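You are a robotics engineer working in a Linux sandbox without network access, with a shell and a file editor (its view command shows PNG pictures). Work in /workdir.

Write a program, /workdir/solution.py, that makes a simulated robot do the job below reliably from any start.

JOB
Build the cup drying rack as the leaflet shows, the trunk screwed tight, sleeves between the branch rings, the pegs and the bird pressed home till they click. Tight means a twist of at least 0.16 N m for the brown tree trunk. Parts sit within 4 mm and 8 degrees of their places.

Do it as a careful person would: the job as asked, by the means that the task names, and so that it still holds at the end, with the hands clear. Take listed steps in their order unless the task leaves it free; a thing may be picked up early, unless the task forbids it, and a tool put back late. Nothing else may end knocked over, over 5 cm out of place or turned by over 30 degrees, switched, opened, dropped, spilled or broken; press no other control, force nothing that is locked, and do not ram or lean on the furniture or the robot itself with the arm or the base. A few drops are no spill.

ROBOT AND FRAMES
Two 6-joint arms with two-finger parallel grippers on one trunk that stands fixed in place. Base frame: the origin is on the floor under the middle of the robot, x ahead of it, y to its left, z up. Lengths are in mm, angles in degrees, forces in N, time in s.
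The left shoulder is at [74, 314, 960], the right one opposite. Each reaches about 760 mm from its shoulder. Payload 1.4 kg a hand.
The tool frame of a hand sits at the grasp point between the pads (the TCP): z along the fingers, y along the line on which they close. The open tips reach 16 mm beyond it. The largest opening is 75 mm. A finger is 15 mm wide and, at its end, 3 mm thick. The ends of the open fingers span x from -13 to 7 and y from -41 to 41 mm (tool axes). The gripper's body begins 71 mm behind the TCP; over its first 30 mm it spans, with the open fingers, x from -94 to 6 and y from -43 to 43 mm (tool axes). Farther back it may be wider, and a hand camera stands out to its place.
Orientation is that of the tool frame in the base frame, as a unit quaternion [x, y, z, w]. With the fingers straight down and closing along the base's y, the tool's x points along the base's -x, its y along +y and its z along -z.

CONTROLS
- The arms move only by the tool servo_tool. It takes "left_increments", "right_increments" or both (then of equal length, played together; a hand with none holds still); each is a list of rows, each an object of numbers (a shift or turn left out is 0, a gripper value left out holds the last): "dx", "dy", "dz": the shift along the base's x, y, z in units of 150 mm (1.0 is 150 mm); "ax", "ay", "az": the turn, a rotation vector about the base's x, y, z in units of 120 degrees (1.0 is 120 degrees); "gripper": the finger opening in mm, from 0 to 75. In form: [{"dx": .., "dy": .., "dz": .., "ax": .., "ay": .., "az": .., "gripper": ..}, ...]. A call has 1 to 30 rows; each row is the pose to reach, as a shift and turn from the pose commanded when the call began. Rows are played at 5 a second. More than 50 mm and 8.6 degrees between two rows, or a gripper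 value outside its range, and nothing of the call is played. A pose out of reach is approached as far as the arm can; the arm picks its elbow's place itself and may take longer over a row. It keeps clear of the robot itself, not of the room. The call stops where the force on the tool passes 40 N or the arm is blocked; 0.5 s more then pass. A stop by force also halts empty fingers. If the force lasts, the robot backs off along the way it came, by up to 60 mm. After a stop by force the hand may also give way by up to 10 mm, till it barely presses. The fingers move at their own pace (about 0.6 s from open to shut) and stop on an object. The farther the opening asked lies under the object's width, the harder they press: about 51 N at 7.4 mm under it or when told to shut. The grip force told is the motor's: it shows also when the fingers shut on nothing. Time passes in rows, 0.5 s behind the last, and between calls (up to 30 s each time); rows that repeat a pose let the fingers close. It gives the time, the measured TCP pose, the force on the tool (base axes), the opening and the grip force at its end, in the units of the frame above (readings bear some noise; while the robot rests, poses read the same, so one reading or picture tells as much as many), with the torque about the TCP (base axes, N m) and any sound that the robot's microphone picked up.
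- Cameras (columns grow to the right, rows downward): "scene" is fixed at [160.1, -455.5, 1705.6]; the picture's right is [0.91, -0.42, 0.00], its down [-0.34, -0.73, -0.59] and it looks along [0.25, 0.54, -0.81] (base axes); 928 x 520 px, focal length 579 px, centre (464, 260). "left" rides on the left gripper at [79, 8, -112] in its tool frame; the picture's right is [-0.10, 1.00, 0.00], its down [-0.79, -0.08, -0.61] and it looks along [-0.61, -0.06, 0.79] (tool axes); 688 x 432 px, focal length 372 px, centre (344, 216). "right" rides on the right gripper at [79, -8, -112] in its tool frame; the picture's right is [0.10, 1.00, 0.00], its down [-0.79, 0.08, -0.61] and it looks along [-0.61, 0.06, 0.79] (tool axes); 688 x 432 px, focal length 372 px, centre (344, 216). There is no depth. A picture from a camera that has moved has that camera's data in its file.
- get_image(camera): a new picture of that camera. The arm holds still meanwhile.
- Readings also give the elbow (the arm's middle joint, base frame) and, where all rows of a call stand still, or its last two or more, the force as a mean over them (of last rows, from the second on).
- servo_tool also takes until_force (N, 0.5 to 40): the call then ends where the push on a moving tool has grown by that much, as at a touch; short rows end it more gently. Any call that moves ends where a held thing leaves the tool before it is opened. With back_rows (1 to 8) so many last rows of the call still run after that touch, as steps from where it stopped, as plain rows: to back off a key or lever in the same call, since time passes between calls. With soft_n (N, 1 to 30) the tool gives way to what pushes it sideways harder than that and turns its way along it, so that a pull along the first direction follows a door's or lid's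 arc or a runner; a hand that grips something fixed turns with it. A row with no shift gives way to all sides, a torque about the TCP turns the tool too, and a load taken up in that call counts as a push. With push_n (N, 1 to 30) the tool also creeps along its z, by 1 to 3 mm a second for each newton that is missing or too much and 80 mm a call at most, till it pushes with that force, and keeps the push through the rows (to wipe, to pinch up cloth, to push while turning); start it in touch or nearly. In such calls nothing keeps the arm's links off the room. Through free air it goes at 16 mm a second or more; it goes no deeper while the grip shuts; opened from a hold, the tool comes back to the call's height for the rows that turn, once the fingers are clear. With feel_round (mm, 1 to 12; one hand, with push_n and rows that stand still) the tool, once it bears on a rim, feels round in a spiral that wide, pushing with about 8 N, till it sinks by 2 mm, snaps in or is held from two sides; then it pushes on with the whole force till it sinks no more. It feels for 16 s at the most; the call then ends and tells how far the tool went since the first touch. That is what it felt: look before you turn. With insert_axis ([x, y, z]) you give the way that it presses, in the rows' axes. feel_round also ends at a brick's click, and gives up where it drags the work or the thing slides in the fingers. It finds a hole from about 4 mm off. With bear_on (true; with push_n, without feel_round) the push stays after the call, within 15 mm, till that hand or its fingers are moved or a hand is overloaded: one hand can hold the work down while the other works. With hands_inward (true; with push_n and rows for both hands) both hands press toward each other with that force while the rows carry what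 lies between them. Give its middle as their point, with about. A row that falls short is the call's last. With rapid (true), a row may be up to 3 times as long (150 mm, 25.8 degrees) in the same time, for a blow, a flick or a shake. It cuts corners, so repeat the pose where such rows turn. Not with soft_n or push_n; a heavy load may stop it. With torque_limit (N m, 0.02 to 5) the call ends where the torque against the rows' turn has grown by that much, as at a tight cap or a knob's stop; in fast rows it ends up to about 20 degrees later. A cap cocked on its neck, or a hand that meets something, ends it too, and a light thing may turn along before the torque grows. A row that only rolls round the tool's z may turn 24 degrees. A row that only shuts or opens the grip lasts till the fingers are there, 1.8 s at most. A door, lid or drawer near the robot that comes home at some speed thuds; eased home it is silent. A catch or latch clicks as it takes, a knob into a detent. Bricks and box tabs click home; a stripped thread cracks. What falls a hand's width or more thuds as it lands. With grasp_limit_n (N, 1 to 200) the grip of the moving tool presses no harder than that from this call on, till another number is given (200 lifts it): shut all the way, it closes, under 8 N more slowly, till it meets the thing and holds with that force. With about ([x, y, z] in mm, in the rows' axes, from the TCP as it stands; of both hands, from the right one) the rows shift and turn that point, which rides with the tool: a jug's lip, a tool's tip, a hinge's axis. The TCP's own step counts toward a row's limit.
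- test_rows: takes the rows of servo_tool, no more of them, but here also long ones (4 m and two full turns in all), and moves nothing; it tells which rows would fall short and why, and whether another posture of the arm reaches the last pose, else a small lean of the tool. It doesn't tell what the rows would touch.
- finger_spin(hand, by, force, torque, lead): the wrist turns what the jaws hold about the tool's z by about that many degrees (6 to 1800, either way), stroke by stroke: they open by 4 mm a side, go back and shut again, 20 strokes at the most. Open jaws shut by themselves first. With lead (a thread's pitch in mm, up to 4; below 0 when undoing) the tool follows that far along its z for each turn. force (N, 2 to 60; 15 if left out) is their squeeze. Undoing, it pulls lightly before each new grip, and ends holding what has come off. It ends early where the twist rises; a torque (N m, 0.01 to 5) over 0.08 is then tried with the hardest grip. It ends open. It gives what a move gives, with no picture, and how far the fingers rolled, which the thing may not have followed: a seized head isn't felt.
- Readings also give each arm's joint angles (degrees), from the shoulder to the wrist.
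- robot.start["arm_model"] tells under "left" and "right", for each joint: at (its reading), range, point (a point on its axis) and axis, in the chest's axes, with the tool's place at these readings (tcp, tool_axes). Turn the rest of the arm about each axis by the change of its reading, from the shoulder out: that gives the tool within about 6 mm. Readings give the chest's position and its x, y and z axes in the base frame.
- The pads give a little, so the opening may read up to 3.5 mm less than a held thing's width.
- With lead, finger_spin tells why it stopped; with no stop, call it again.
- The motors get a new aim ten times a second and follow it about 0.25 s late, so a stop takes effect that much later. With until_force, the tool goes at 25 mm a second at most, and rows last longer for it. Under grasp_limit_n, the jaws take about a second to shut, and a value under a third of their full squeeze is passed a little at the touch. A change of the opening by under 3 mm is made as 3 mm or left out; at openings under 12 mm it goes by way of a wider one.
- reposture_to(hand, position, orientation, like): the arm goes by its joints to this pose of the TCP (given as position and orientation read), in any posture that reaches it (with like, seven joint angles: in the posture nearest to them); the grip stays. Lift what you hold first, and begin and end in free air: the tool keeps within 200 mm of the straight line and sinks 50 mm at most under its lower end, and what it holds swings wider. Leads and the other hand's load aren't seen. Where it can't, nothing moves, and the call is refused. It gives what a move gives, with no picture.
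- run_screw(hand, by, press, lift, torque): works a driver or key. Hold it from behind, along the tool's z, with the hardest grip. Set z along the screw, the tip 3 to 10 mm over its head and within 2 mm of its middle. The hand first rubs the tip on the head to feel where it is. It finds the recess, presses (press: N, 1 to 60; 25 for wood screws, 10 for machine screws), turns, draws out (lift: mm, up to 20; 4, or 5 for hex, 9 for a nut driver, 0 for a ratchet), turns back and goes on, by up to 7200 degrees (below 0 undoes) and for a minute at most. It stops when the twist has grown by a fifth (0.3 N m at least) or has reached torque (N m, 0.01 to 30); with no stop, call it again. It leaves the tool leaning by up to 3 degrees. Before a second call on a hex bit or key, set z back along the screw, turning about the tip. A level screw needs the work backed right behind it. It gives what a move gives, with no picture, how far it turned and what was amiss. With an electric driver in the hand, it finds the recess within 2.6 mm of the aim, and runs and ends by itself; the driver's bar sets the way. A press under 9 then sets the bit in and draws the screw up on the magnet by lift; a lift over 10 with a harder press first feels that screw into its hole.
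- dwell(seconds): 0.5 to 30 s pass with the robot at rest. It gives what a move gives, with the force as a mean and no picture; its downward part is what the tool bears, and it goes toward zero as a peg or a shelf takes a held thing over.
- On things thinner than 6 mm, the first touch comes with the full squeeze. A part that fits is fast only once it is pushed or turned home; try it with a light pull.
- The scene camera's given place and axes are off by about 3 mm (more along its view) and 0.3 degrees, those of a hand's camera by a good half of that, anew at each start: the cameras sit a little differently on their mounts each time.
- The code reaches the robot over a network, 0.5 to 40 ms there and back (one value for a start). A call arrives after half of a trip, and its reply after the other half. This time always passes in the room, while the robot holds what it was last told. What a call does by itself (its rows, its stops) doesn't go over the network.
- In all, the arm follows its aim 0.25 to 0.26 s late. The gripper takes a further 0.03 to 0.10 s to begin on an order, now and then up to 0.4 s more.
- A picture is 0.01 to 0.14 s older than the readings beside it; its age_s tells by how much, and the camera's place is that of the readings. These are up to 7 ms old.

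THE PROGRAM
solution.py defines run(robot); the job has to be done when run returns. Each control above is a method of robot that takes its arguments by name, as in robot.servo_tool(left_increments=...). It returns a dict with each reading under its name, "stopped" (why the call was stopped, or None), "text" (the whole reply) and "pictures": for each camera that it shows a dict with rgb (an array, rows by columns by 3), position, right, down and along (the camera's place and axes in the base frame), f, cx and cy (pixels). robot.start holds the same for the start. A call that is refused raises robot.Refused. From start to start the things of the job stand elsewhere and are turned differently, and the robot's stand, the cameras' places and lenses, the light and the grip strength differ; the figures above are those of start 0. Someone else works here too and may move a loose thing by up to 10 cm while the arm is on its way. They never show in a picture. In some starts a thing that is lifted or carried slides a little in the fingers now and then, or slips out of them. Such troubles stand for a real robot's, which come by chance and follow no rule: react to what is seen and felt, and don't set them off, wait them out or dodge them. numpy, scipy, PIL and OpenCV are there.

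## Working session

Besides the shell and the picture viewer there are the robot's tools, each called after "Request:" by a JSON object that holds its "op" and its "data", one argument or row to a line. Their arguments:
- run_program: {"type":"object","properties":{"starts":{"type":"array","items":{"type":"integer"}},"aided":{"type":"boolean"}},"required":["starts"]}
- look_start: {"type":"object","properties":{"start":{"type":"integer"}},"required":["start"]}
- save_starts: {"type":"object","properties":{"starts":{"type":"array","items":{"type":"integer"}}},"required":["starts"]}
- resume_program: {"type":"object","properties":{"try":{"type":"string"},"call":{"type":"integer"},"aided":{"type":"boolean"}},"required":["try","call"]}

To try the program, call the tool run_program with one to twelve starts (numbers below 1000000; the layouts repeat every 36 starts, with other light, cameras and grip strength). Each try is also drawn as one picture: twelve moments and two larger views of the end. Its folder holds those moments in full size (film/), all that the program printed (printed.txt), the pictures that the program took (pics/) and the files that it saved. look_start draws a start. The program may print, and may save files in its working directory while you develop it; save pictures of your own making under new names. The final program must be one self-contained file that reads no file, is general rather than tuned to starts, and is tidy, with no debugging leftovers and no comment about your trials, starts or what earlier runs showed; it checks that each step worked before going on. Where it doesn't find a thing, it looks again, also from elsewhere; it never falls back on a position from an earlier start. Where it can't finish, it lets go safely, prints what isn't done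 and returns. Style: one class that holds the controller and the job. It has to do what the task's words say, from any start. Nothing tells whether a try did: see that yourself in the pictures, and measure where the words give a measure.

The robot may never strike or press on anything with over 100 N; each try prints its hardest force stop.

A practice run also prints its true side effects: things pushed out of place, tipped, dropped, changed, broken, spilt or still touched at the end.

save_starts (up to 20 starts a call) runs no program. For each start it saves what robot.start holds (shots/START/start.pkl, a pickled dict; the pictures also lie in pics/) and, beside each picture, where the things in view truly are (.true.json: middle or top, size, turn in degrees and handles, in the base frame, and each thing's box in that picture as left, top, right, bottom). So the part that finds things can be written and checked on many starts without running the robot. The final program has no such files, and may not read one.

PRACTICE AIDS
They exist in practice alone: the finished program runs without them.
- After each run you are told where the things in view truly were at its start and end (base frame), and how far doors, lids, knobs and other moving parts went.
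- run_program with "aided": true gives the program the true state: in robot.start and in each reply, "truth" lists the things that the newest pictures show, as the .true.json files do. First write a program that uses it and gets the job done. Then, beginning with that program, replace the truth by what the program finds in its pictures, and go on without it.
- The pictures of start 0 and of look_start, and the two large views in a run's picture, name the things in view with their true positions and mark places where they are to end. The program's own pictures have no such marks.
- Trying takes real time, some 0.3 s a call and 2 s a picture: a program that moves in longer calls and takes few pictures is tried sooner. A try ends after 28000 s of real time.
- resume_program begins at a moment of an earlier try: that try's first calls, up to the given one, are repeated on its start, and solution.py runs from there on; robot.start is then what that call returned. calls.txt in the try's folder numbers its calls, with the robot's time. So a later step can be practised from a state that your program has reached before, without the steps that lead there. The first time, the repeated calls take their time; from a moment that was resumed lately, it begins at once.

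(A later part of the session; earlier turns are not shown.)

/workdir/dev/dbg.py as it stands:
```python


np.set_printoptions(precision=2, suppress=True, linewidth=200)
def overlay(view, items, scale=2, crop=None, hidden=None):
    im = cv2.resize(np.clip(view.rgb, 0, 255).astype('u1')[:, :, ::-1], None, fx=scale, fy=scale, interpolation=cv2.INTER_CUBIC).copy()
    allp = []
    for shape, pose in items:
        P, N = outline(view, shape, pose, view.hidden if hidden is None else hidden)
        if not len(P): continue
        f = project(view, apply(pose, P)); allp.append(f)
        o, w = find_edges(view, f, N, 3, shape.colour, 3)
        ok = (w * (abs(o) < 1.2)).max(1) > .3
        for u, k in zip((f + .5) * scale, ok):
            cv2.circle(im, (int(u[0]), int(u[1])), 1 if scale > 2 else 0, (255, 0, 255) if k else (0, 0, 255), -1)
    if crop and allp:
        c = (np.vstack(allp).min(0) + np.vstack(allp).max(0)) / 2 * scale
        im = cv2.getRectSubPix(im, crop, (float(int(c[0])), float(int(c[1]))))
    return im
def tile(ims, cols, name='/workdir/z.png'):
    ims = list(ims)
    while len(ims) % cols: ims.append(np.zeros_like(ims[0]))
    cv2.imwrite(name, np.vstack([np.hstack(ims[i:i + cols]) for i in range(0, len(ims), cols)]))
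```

View /workdir/z.png

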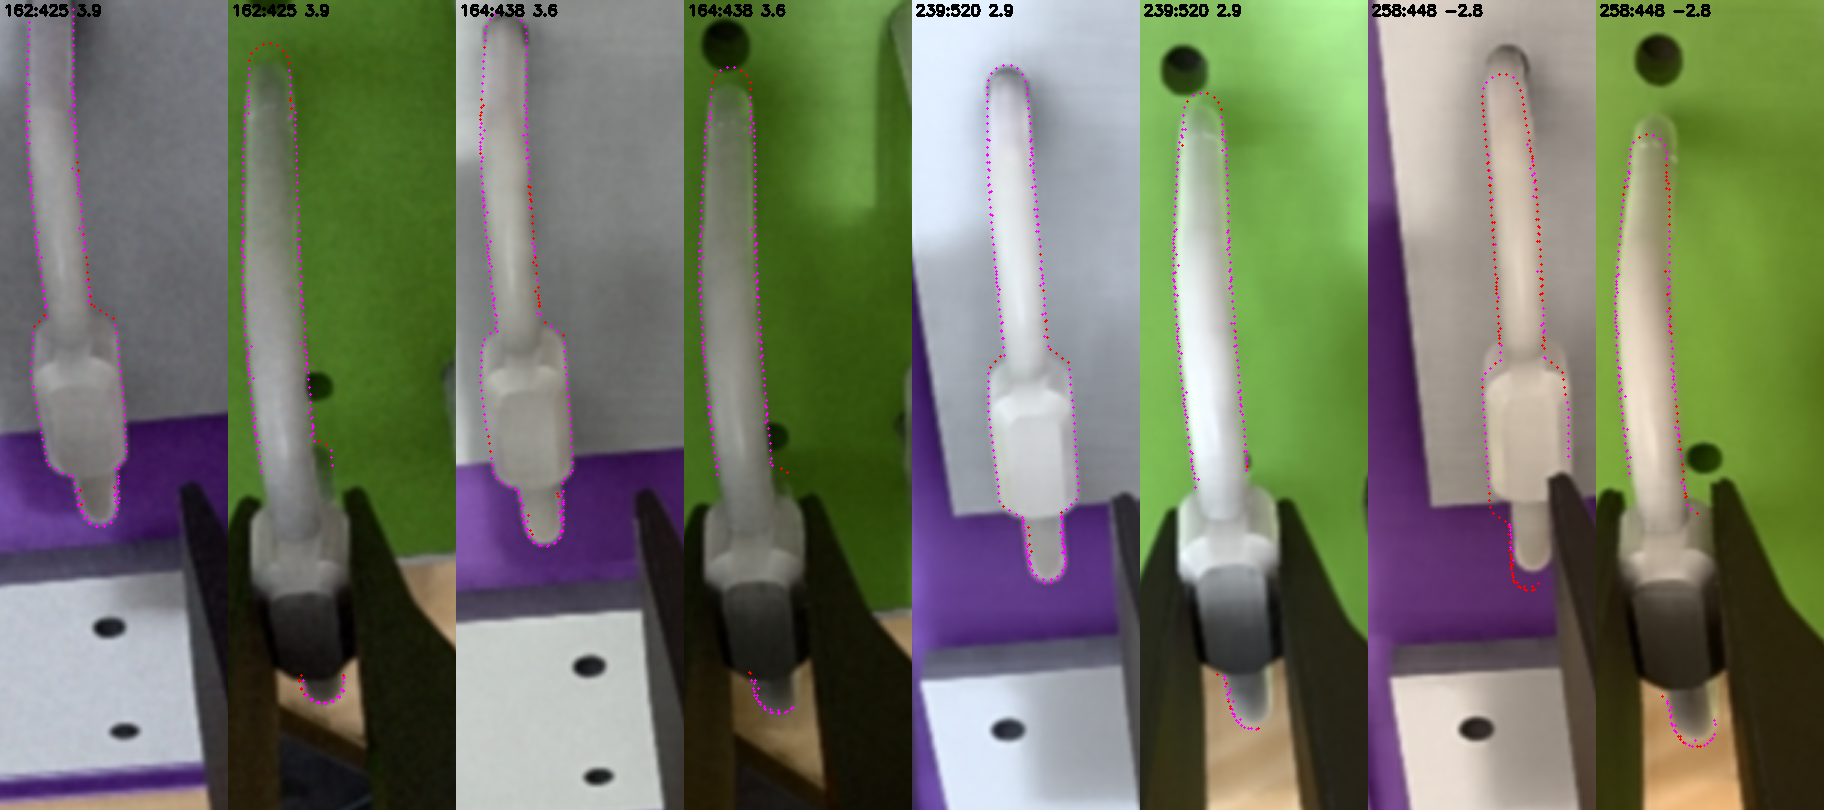

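```bash
cd /workdir/dev; ls; wc -l *.py; cat mk.sh; cat core.py | sed -n 1,420p
```

```text
L.py
M.py
S.py
a1.py
a2.py
a3.py
b1.py
b2.py
b2out.pkl
b3.py
bench.pkl
core.py
core0.py
core_039.py
core_041.py
cr.py
dbg.py
e1.py
e10.py
e11.py
e12.py
e13.py
e14.py
e15.py
e16.py
e17.py
e18.py
e2.py
e20.py
e21.py
e22.py
e3.py
e4.py
e5.py
e6.py
e7.py
e8.py
e9.py
ed.py
ex.sh
f1.py
fx.sh
g1.py
g2.py
g3.py
g4.py
geo.py
harness.py
kit.py
lay.py
lg.sh
lib0.py
load.py
m0.py
mk.sh
ml.py
mont.py
ov.sh
p1.py
res5.pkl
shapefit.py
shapes.py
st.py
t1.py
t2.py
t3.py
t4.py
t5.py
t6.py
t7.py
t8.py
t9.py
vis.py
vis_042.py
x1.py
     7 L.py
    16 M.py
     5 S.py
    17 a1.py
    76 a2.py
    36 a3.py
    33 b1.py
    25 b2.py
     7 b3.py
  1039 core.py
   174 core0.py
   939 core_039.py
  1008 core_041.py
    13 cr.py
    22 dbg.py
   152 e1.py
    23 e10.py
    14 e11.py
    12 e12.py
    15 e13.py
    29 e14.py
    36 e15.py
    29 e16.py
    29 e17.py
    15 e18.py
    35 e2.py
    11 e20.py
    18 e21.py
    20 e22.py
    15 e3.py
    34 e4.py
    20 e5.py
    21 e6.py
    20 e7.py
    26 e8.py
    20 e9.py
     8 ed.py
    11 f1.py
    11 g1.py
    18 g2.py
    18 g3.py
     8 g4.py
   167 geo.py
    70 harness.py
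    85 kit.py
    13 lay.py
    72 lib0.py
     7 load.py
     7 m0.py
     9 ml.py
     9 mont.py
    45 p1.py
    41 shapefit.py
   147 shapes.py
    14 st.py
     4 t1.py
    12 t2.py
     4 t3.py
    14 t4.py
    20 t5.py
     9 t6.py
    25 t7.py
    18 t8.py
    25 t9.py
   266 vis.py
   248 vis_042.py
    12 x1.py
  5428 total
#!/bin/bash
# mk.sh [folder call [stop]]
cd /workdir; cat dev/geo.py dev/shapes.py dev/vis.py dev/kit.py dev/core.py dev/dbg.py dev/harness.py > solution.py
if [ -n "$2" ]; then echo "
def run(robot):
    B = restore(robot, '$1', $2); B.stop = ${3:-99}; guarded(B, B.build)" >> solution.py
else echo "
def run(robot):
    B = RackBuilder(Counted(robot)); B.stop = ${1:-99}; guarded(B, B.build)" >> solution.py; fi
python3 -c "exec(open('/workdir/solution.py').read())"


class RackBuilder:
    """Controller and job. Poses are 4 x 4 matrices; a step that fails raises RuntimeError and is tried anew."""

    def __init__(self, robot):
        self.robot = robot
        self.arms = {hand: SimpleNamespace(offset=np.zeros(6), lag=FRICTION_LAG.copy(), fine=FRICTION_LAG.copy(),
                                           synced=np.ones(6, bool)) for hand in HANDS}
        self.read(robot.start)
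        for hand, arm in self.arms.items():
            picture = robot.start["pictures"][hand]
            camera = shift(*picture["position"])
            axes = np.column_stack([picture[axis] for axis in ("right", "down", "along")])
            camera[:3, :3] = Rotation.from_matrix(axes).as_matrix()
            arm.mount = inv(forward(hand, arm.read)) @ camera
            arm.aim = arm.read.copy()
        self.base, self.base_doubt = None, None
        self.trays, self.far = {}, 900.0
        self.loose, self.seated, self.held = [], [], None
        self.active, self.clicked, self.placed, self.firm, self.doubts = None, False, False, 0, []

    # ------------------------------------------------------------ moving

    def read(self, reply):
        self.reply = reply
        for hand, arm in self.arms.items():
            arm.read, arm.width = measured(hand, reply), reply[hand + "_width"]
        news = " ".join([line for line in reply["text"].split("\n") if not line.startswith(("clock", "left_", "right_", "chest", "left joints", "right joints", "stops so far"))]) #dbg
        if news and reply is not self.robot.start: self.note("NEWS", news) #dbg

    def joints(self, hand):
        return self.arms[hand].read + self.arms[hand].offset

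    def tool(self, hand):
        return forward(hand, self.joints(hand))

    def holds(self, hand):
        return self.held is not None and self.held.hand == hand

    def send(self, hand, aims, grip=None, pressing=False):
        """Plays aims for the joints as rows; a stop is a fault unless the hand is meant to press."""
        arm, fingers = self.arms[hand], {} if grip is None else {"gripper": float(grip)}
        aims = np.vstack([arm.aim, np.clip(aims, JOINT_LOW + 0.3, JOINT_HIGH - 0.3)])
        aims = np.vstack([stepped(hand, first, last, 42, 7.5) for first, last in zip(aims, aims[1:])])
        for k in range(0, len(aims), 30):
            start, poses = forward(hand, arm.aim), forward(hand, aims[k:k + 30])
            steps = np.hstack([(poses[:, :3, 3] - start[:3, 3]) / 150, to_vector(poses @ inv(start))[:, 3:] / 120])
            rows = [dict(zip(("dx", "dy", "dz", "ax", "ay", "az"), map(float, step)), **fingers) for step in steps]
            self.read(self.robot.servo_tool(**{hand + "_increments": rows}))
            arm.aim = inverse(hand, poses[-1])
            self.clicked |= any(sound in self.reply["text"] for sound in ("snap", "click"))
            if self.reply["stopped"] or "out of reach" in self.reply["text"]:
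                self.note("STOP lead", (arm.aim - arm.read).round(1), self.reply[hand + "_ft_force"]) #dbg
                arm.aim = arm.read + np.clip(arm.aim - arm.read, -arm.lag, arm.lag) * (not self.reply["stopped"])
                arm.synced[:] = False
                if pressing:
                    return
                raise RuntimeError(f"the {hand} arm stopped short ({self.reply['stopped'] or 'out of reach'})")

    def follow(self, hand, path, pace=25.0, grip=None, wait=0, free=True):
        """Leads the joints along a path; each aim runs ahead of its joint by the lag that friction causes.

        pace is the longest step in mm, and wait the number of rows given to the fingers first. From a move through
        free air the lags are learnt.
        """
        arm = self.arms[hand]
        path = np.vstack([arm.read, np.atleast_2d(path) - arm.offset])
        if joint_room(path[1:]).min() < -5:
            raise RuntimeError(f"a pose is out of the {hand} arm's reach")
        aims, way, anchor, before = [arm.aim] * wait, np.zeros(6), arm.read, arm.read
        slack = np.clip(arm.aim - arm.read, -arm.lag, arm.lag) * 0.6
        for first, last in zip(path, path[1:]):
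            moving = np.abs(last - anchor) > 0.06
            way, anchor = np.where(moving, np.sign(last - anchor), way), np.where(moving, last, anchor)
            slack = np.where(way != 0, way * arm.lag, slack)
            aims += list(stepped(hand, first, last, pace, min(6.5, pace / 3)) + slack)
        self.send(hand, aims + aims[-1:] * 2, grip)
        if free:
            moved = (np.abs(arm.read - before) > 0.4) & (way != 0)
            error = arm.read + way * arm.lag - arm.aim
            arm.lag -= 0.12 * np.clip(error * way, -1, 1) * (moved & arm.synced)
            arm.aim = arm.aim + error * moved * np.where(arm.synced, 0.25, 1.0)
            arm.synced |= moved

    def glide(self, hand, pose, pace=10.0, **options):
        """Moves the tool in a straight line."""
        now = self.tool(hand)
        count = 1 + int(norm(pose[:3, 3] - now[:3, 3]) / 20)
        self.follow(hand, inverse(hand, between(now, pose, np.arange(1, count + 1) / count)), pace, **options)

    def settle(self, hand, pose):
        """Glides to a pose, and makes up for what friction leaves of the way."""
        self.glide(hand, pose, 5)
        for _ in range(2):
            if norm(pose[:3, 3] - self.tool(hand)[:3, 3]) > 1.8:
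                self.send(hand, [self.arms[hand].aim + 0.8 * (inverse(hand, pose) - self.joints(hand))] * 3)

    def rise(self, hand, height, **options):
        """Moves the tool straight up, as far as the arm reaches."""
        heights = np.linspace(0, height, 8)
        room = joint_room(inverse(hand, shift(z=heights) @ self.tool(hand)))
        self.glide(hand, shift(z=heights[max(0, np.argmax(np.append(room, 0) < 2) - 1)]) @ self.tool(hand), **options)

    def fingers(self, hand, width):
        self.send(hand, [self.arms[hand].aim] * 4, width)

    def press(self, hand, force, point, drag=0.0):
        """Pushes down with a point of the tool, and may drag it towards the camera's side."""
        arm, push = self.arms[hand], apply(turn(2, yaw_of(self.tool(hand))), (drag, 0, -force))
        aim = arm.read + yield_under(hand, self.joints(hand), point, push) + 1.5 * SHOULDER_ONLY
        self.send(hand, [*stepped(hand, arm.aim, aim, 14, 2.5, least=3), aim, aim], pressing=True)

    def ease(self, hand):
        """Takes the load off the arm."""
        arm = self.arms[hand]
        for _ in range(2):
            if np.any(np.abs(arm.aim - arm.read) > 0.6 * arm.lag):
                self.send(hand, stepped(hand, arm.aim, arm.read, 20, 3, least=3))

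    # ------------------------------------------------------------ keeping clear

    def obstacles(self, but=None, rack=True):
        points = [apply(part.pose, part.kind.shape.points) for part in self.loose if part is not but]
        points += [apply(self.base @ part.seat, part.kind.shape.points) for part in self.seated if rack and part is not but]
        points += [apply(tray, tray_rim(hand)) for hand, tray in self.trays.items()]
        return np.vstack([np.empty((0, 3)), *points])

    def clearance(self, hand, poses, width, points):
        """Distance of the hand, at each of many poses, from points, the table, the robot's stand and the leaflet."""
        corners = apply(poses, np.vstack([box((-94, 8), (-43, 43), (-66, -101)), CAMERA_AT[hand]]))
        x, y, z = np.moveaxis(corners, -1, 0)
        stand = np.minimum(np.hypot(np.maximum(x - STAND_FRONT, 0), np.maximum(z - STAND_TOP, 0)),
                           np.hypot(x - ARM_FOOT[hand][0], y - ARM_FOOT[hand][1]) - 70)
        gaps = np.minimum(np.minimum(stand, self.far + 0.4 * (z - TABLE) - x), z - BASE_TOP)
        gaps = np.minimum(gaps[:, :-1].min(1), gaps[:, -1] - 22)
        for k, (pose, roll) in enumerate(zip(poses, inverse(hand, poses)[:, 5])):
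            seen = apply(inv(pose), points)
            seen = seen[(np.abs(seen - (-12, 0, -130)) < (155, 125, 185)).all(1)]
            gaps[k] = min(gaps[k], hand_distance(hand, width, seen, roll).min(initial=40))
        return gaps

    def margin(self, hand, poses, width, points, lifts=(0.0,), up=0.0):
        """How safe each of many poses is, in mm of clearance; nearness to a joint's limit counts likewise."""
        flat = poses.reshape(-1, 4, 4)
        margins = np.minimum(*(joint_room(inverse(hand, shift(z=z) @ flat)) for z in (0.0, up))) / 2.5
        for z in lifts:
            live = margins > 0
            if live.any():
                margins[live] = np.minimum(margins[live], self.clearance(hand, shift(z=z) @ flat[live], width, points))
        return margins.reshape(poses.shape[:-2])

    def travel(self, hand, pose, grip=None):
        """Goes to a pose by the way that keeps best clear of everything; the other arm makes room first."""
        if self.active != hand:
            self.park(OTHER[hand])
            self.active = hand
        width = min(self.arms[hand].width, grip or 75)
        self.follow(hand, self.route(hand, pose, width), 30.0, grip if width == grip else None)
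        if grip and grip > width + 1:
            self.fingers(hand, grip)

    def park(self, hand):
        side = 1 if hand == "left" else -1
        pose = shift(300, side * 440, 1000) @ hand_down(side * 25, 5)
        if norm(self.tool(hand)[:3, 3] - pose[:3, 3]) > 20:
            self.follow(hand, self.route(hand, pose, self.arms[hand].width), 30.0)

    def gaps_along(self, hand, poses, width, points):
        """How far the hand and its load stay from everything, the other arm included, at each of many poses."""
        load = np.array([[0.0, 0.0, 16.0]])
        if self.holds(hand):
            load = np.vstack([load, apply(self.held.grasp, self.held.kind.shape.points[::6])])
        carried = apply(poses, load)
        gaps = cKDTree(np.vstack([points, [0, 0, 0]])).query(carried, distance_upper_bound=40)[0]
        other = np.linspace(ARM_FOOT[OTHER[hand]][:2], self.tool(OTHER[hand])[:2, 3], 8)
        return np.min([np.minimum(gaps, carried[..., 2] - BASE_TOP).min(1),
                       norm(poses[:, None, :2, 3] - other, axis=-1).min(1) / 2 - 85,
                       self.clearance(hand, poses, (width, self.arms[hand].width), points)], axis=0)

    def route(self, hand, pose, width):
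        """Joint angles to pass on the way to a pose: straight there, up and over, or else by a random detour."""
        ends = np.array([self.joints(hand), inverse(hand, pose)])
        ways, points, dice = [ends], self.obstacles()[::3], np.random.default_rng(0)
        for height, pull in ((30, 0), (60, 0), (60, 60), (110, 0), (110, 70), (170, 0), (170, 90), (230, 70), (230, 150)):
            vias = np.array([raised(hand, joints, height, pull) for joints in ends])
            ways += [np.vstack([ends[0], via, ends[1]]) for via in (vias, vias[0], vias[1])]
        plain = len(ways)
        for _ in range(150):
            lifted = [raised(hand, joints, dice.uniform(25, 70), 0) for joints in ends]
            middle = ends[0] + dice.uniform(0.2, 1) * (ends[1] - ends[0]) + dice.normal(size=6) * (16, 12, 12, 20, 12, 12)
            vias = [via for via in (lifted[0], middle - (0, 8, 8, 0, 0, 0), lifted[1]) if joint_room(via) > 5]
            ways.append(np.vstack([ends[0], *vias, ends[1]]))
        at_ends = self.gaps_along(hand, forward(hand, ends), width, points)
        least, best, lack, gap = np.inf, None, np.inf, 0.0
        for count, way in enumerate(ways):
            if count >= plain and (lack < 0 or lack < 6 and count > 70):
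                break
            joints = np.vstack([stepped(hand, first, last, 16, 5) for first, last in zip(way, way[1:])])
            if len(joints) >= least or joint_room(way[1:-1]).min(initial=9) < 5:
                continue
            gaps, steps = self.gaps_along(hand, forward(hand, joints), width, points), np.arange(len(joints))
            wanted = np.minimum(14, np.minimum(at_ends[0] + 1.5 * steps, at_ends[1] + 1.5 * steps[::-1]) - 1)
            cost = len(joints) + (np.maximum(32 - gaps, 0) ** 3).sum() / 150 + 10 * (np.maximum(9 - gaps, 0) ** 2).sum()
            if cost < least:
                least, best, lack, gap = cost, way[1:], (wanted - gaps).max(), gaps[wanted > gaps].min(initial=40)
        if count > plain: self.note("route", len(best), "lack %.0f gap %.0f" % (lack, gap), at_ends.round(), "tried", count) #dbg
        if gap < 1.5 and lack > 2:
            raise RuntimeError(f"there is no clear way for the {hand} arm")
        return best

    # ------------------------------------------------------------ seeing

    def look(self, hand):
        arm, tool = self.arms[hand], self.tool(hand)
        view = make_view(self.robot.get_image(camera=hand)["pictures"][hand], tool @ arm.mount)
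        view.hand, view.read, view.tool = hand, arm.read, tool
        view.hidden = paint(view, hand_solids(arm.width), tool, 5)
        self.keep(view) #dbg
        return view

    def look_at(self, hand, target, height, aside=0.0):
        """Takes a picture of a place from about that height, from a direction that lies aside of the arm's own."""
        yaw, tilt, z, back = np.meshgrid(bearing(target - ARM_FOOT[hand]) + aside * np.linspace(1, 0, 4),
                                         np.arange(-15, 36, 5.0), height + np.array([0, 30, 60]), (0, 40, -40, -90))
        behind = apply(hand_down(0, tilt), self.arms[hand].mount[:3, 3])
        reach = (z + behind[..., 2] - target[2]) * np.tan(np.radians(tilt + 27)) + behind[..., 0] + back
        poses = shift(target[0], target[1], z) @ turn(2, yaw) @ shift(-reach) @ hand_down(0, tilt)
        wish = np.abs(tilt) / 10 + np.abs(yaw - yaw.flat[0]) / 12 + (z - height) / 25 + np.abs(back) / 15
        margins = self.margin(hand, poses, 75, self.obstacles()[::3])
        gaps = self.clearance(hand, poses.reshape(-1, 4, 4), 75, self.obstacles()[::9]).reshape(yaw.shape)
        best = np.argmax(5 * np.minimum(margins, 3) + 0.5 * np.minimum(gaps, 25) - wish)
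        self.travel(hand, poses.reshape(-1, 4, 4)[best], grip=None if self.holds(hand) else 75)
        view = self.look(hand)
        if self.holds(hand):
            view.hidden |= paint(view, self.held.kind.shape.solids, view.tool @ self.held.grasp, 6)
        return view

    def cover(self, view, parts, grow=4):
        """What the hand and some seated parts hide."""
        hidden = view.hidden.copy()
        for part in parts:
            hidden |= paint(view, part.kind.standing.solids, self.base @ part.seat, grow)
        return hidden

    def in_front(self, view, pose):
        """The seated parts that are nearer to the camera than a pose."""
        reach = norm((pose - view.pose)[:2, 3]) - 12
        return [part for part in self.seated if norm((self.base @ part.seat - view.pose)[:2, 3]) < reach]

    def floor_under(self, place):
        """The height of what a part stands on."""
        if np.all(np.abs(apply(inv(self.base), place)[:2]) < BASE_HALF):
            return BASE_TOP
        in_tray = any(np.all(np.abs(apply(inv(tray), place)[:2]) < TRAYS[hand][1]) for hand, tray in self.trays.items())
        return TRAY_FLOOR if in_tray else TABLE

    def search_base(self, view):
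        """The base anywhere in a picture: its rough place, and its fit if that is sound."""
        xs, ys = np.arange(120, 760, 6.0), np.arange(-330, 380, 6.0)
        chart = top_down(view, 1.5 * likeness(view.rgb, "lawn") - 0.5, BASE_TOP, xs, ys)
        covered, rough = best_rectangle(chart, xs, ys, BASE_HALF - 3, np.arange(0, 180, 6))
        if covered < 0.1:
            return None, None
        rough, fits = shift(z=BASE_TOP) @ rough, []
        poses = [rough @ shift(along) @ turn(2, flip) for flip in (0, 180) for along in (0, -14, 14)]
        for pose in poses + ([] if self.base is None else [self.base]):
            hidden = view.hidden.copy()
            for part in self.seated:
                hidden |= paint(view, part.kind.standing.solids, pose @ part.seat, 8)
            found = fit(view, BASE_EDGE, pose, spread((10, 10, 16), 4), hidden, draws=4000)
            found = fit(view, BASE, found.pose, summed(2 * found.doubt, spread(3, 1.2)), hidden, draws=3000)
            fits.append(fit(view, BASE, found.pose, spread(2, 1), hidden))
        best = max(fits, key=lambda found: found.share)
        self.note("search base %.2f %d" % (best.share, best.count), to_vector(best.pose)); self.show(view, [(BASE, best.pose)]) #dbg
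        return rough, best if best.share > 0.8 and best.count > 120 or best.share > 0.93 and best.count > 55 else None

    def find_base(self, hand):
        """Looks for the base, from one side after another, and notes where it stands."""
        middle = np.array([430.0, 20.0, BASE_TOP])
        target = middle if self.base is None else self.base[:3, 3]
        for aside in (0, 0, 35, -35, 20, -20):
            view = self.look_at(hand, target, 985 if self.base is None or self.seated else 940, aside)
            rough, found = self.search_base(view)
            if found:
                self.set_base(found.pose)
                return view, found
            target = middle if rough is None else rough[:3, 3]
        raise RuntimeError("the base was not found")

    def set_base(self, pose):
        self.base, self.base_doubt = shift(*pose[:2, 3], BASE_TOP) @ turn(2, yaw_of(pose)), None

    def see_rack(self, view, load=0, play=1.0, stack=False):
        """Refines the base's pose from its marks and, if asked, from what stands on the stud; play is how far it may have slid."""
        camera = inv(self.base) @ view.pose
        doubt = spread(2.5, 0.7, camera) if self.base_doubt is None else summed(self.base_doubt, spread(0.3, 0.08, camera))
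        doubt = summed(doubt, spread((play, play, 0), (0, 0, 0.5 * play)))
        found = fit(view, BASE, self.base, doubt, self.cover(view, self.seated) | load)
        sure = found.share > 0.7 and found.count > 30 or found.share > 0.88 and found.count > 17
        text = "base %.2f/%d" % (found.share, found.count); before = self.base; items = [(BASE, found.pose)] #dbg
        if sure:
            self.base, doubt = found.pose, found.doubt
        pile = [part for part in self.seated if norm(part.seat[:2, 3] - STUD) < 5] if stack else []
        for part in pile:
            others = [other for other in pile if other.seat[2, 3] > part.seat[2, 3] + 5]
            found = fit(view, posed(part.kind.shape, part.seat), self.base, summed(doubt, spread(0.15, 0.1, part.seat)),
                        self.cover(view, others, 2) | load)
            text += " %s %.2f/%d" % (part.kind.name[:3], found.share, found.count); items.append((part.kind.shape, found.pose @ part.seat)) #dbg
            if found.share > 0.6 and found.count > 25:
                self.base, doubt, sure = found.pose, found.doubt, True
        self.base_doubt = doubt
        self.text = text + " by %s" % to_vector(inv(before) @ self.base).round(1); self.items = items #dbg
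        return sure

    def calibrate(self):
        """Finds each arm's joint offsets from several pictures of the base."""
        sights = []
        for hand in ("left", "right"):
            view, found = self.find_base(hand)
            for aside, tilt, back, height in ((50, 0, 70, 150), (-40, 0, 90, 130), (0, 20, 60, 160), (0, -10, 60, 100), (None,) * 4):
                if found.share > 0.8 and found.count > 60:
                    sights.append((hand, view.read, inv(view.pose) @ found.pose))
                    shifts = self.solve_offsets(sights)
                if aside is None:
                    break
                out = self.base[:3, 3] - ARM_FOOT[hand]
                pose = (shift(*self.base[:3, 3]) @ turn(2, aside + bearing(out))
                        @ shift(-back, 0, height) @ hand_down(0, tilt))
                poses = shift(*np.outer(-out[:2] / norm(out[:2]), np.arange(0, 160, 10))) @ pose
                room = joint_room(inverse(hand, poses))
                self.travel(hand, poses[np.argmax(np.minimum(room, 4))])
                view = self.look(hand)
                found = fit(view, BASE, self.base, spread(6, 1.6, inv(self.base) @ view.pose), draws=3000)
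                self.note("calib %.2f %d" % (found.share, found.count)) if found.share < .9 else 0 #dbg
        for hand, own in zip(HANDS, shifts):
            self.arms[hand].mount = shift(*own) @ self.arms[hand].mount

    def solve_offsets(self, sights):
        """Joint offsets and the base's pose that explain all sights of it; gives the shifts of the cameras."""
        def misfit(values):
            base, own = shift(*values[:3]) @ turn(2, values[3]), dict(zip(HANDS, values[4:].reshape(2, 9)))
            errors = [own[hand] / (0.7, 0.8, 1.0, 2.0, 1.5, 2.0, 1.2, 1.2, 1.2) for hand in HANDS] + [[values[2] - BASE_TOP]]
            for hand, joints, seen in sights:
                camera = forward(hand, joints + own[hand][:6]) @ shift(*own[hand][6:]) @ self.arms[hand].mount
                errors.append(to_vector(seen @ inv(base) @ camera) / (1, 1, 1, 0.2, 0.2, 0.2))
            return np.concatenate(errors)

        start = np.concatenate([self.base[:3, 3], [yaw_of(self.base)], np.zeros(18)])
        result = least_squares(misfit, start, loss="soft_l1", f_scale=1.5)
        self.set_base(shift(*result.x[:3]) @ turn(2, result.x[3]))
        for hand, own in zip(HANDS, result.x[4:].reshape(2, 9)):
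            self.arms[hand].offset = own[:6]
        if len(sights) > 8: self.note("offsets", result.x[4:].round(1), "rms", result.fun[19:].reshape(-1, 6).std(0).round(1)) #dbg
        return result.x[4:].reshape(2, 9)[:, 6:]

    def survey(self, hand):
        """Finds a hand's tray and the parts in it."""
        side, (colour, half) = 1 if hand == "left" else -1, TRAYS[hand]
        xs, ys = np.arange(150, 780, 3.0), side * 300 + np.arange(-340, 340, 3.0)
        target, chart = np.array([self.base[0, 3], self.base[1, 3] + side * 290, TRAY_FLOOR]), 0
        kinds = list({id(step[0]): step[0] for step in LEAFLET if step[0].hand == hand}.values())
        for part in self.loose:
            part.worth *= part.kind.hand != hand
        for k, (aside, across) in enumerate(((0, 0), (0, 70), (0, -70), (30, 0), (-30, 0), (20, 90), (-20, -90))):
            view = self.look_at(hand, target + side * across * Y, 965, aside)
            chart = chart + top_down(view, likeness(view.rgb, colour) - 0.04, TRAY_RIM - 1, xs, ys)
            covered, self.trays[hand] = best_rectangle(np.clip(chart, -0.08, 1), xs, ys, half, np.arange(-16, 16.1, 1))
            target = self.trays[hand][:3, 3] + TRAY_FLOOR * Z
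            self.note("tray %.2f" % covered, to_vector(self.trays[hand])[[0, 1, 5]]) #dbg
            for sort in kinds:
                self.spot(view, sort, lambda place: norm(place[:2] - target[:2]) < 260)
            self.show(view, [(p.kind.standing, p.pose) for p in self.loose]) #dbg
            if k >= 2 and not any(map(self.missing, kinds)) and all(part.worth for part in self.loose):
                break

    def missing(self, sort):
        """How many parts of a sort are still to be found."""
        return sum(step[0] is sort for step in LEAFLET) - sum(part.kind is sort for part in self.loose + self.seated)

    def spot(self, view, sort, wanted):
        """Adds the standing parts of a sort that a picture shows to the loose ones, or betters their poses."""
        step = {5: 5, 90: 10, 180: 9, 360: 45}[sort.period]
        yaws = np.arange(-18, 19, step) + 90 if sort is HOOP else np.arange(0, sort.period, step)
        fits = []
        for pose in proposals(view, sort.standing, shift(z=TRAY_FLOOR) @ turn(2, yaws), wanted, 10):
            middle, rise = apply(pose, sort.shape.points.mean(0)), self.floor_under(pose[:3, 3]) - TRAY_FLOOR
            pose = shift(*on_level(view, project(view, middle), middle[2] + rise) - middle) @ pose
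            fits.append(fit(view, sort.standing, pose, spread((4, 4, 1), (0.7, 0.7, step / 2))))
        taken = self.cover(view, self.seated, 0)
        for found in sorted(fits, key=lambda found: -found.share ** 3 * found.count):
            whole = len(outline(view, sort.standing, found.pose, None, 10000)[0])
            body, worth = paint(view, sort.standing.solids, found.pose), found.share ** 3 * found.count / max(whole, 1)
            if found.share < 0.8 or found.count < max(25, 0.55 * whole) or (body & taken).sum() > 0.4 * body.sum():
                continue
            taken |= body
            rivals = [part for part in self.loose if norm(part.pose[:2, 3] - found.pose[:2, 3]) < 21]
            if not rivals and not self.missing(sort):
                rivals = sorted((part for part in self.loose if part.kind is sort), key=lambda part: part.worth)[:1]
                if not rivals:
                    return
            if all(part.worth < worth for part in rivals) and (self.missing(sort) or any(part.kind is sort for part in rivals)):
                self.loose = [part for part in self.loose if not any(part is rival for rival in rivals)]
                self.loose.append(SimpleNamespace(kind=sort, pose=upright(found.pose), worth=worth))

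    def search(self, sort, near):
        """Looks for a part round a place, then all over the table."""
        side = 1 if sort.hand == "left" else -1
        tray, base = self.trays[sort.hand][:3, 3], self.base[:3, 3]
        for place, aside in ((near, 0), (near + 60 * Y, 30), (near - 60 * Y, -30), (tray + side * 60 * Y, 0), ((tray + base) / 2, 0), (base, 0)):
            view = self.look_at(sort.hand, np.append(place[:2], TRAY_FLOOR), 940, aside)
            self.spot(view, sort, lambda place: 170 < place[0] < self.far + 30 and abs(place[1]) < 640)
            self.show(view, [(p.kind.standing, p.pose) for p in self.loose]) #dbg
            if not self.missing(sort):
                return

    # ------------------------------------------------------------ the base

    def work_place(self):
        """Where the base can be turned between the trays, and how it must stand for both arms to reach all of it."""
```

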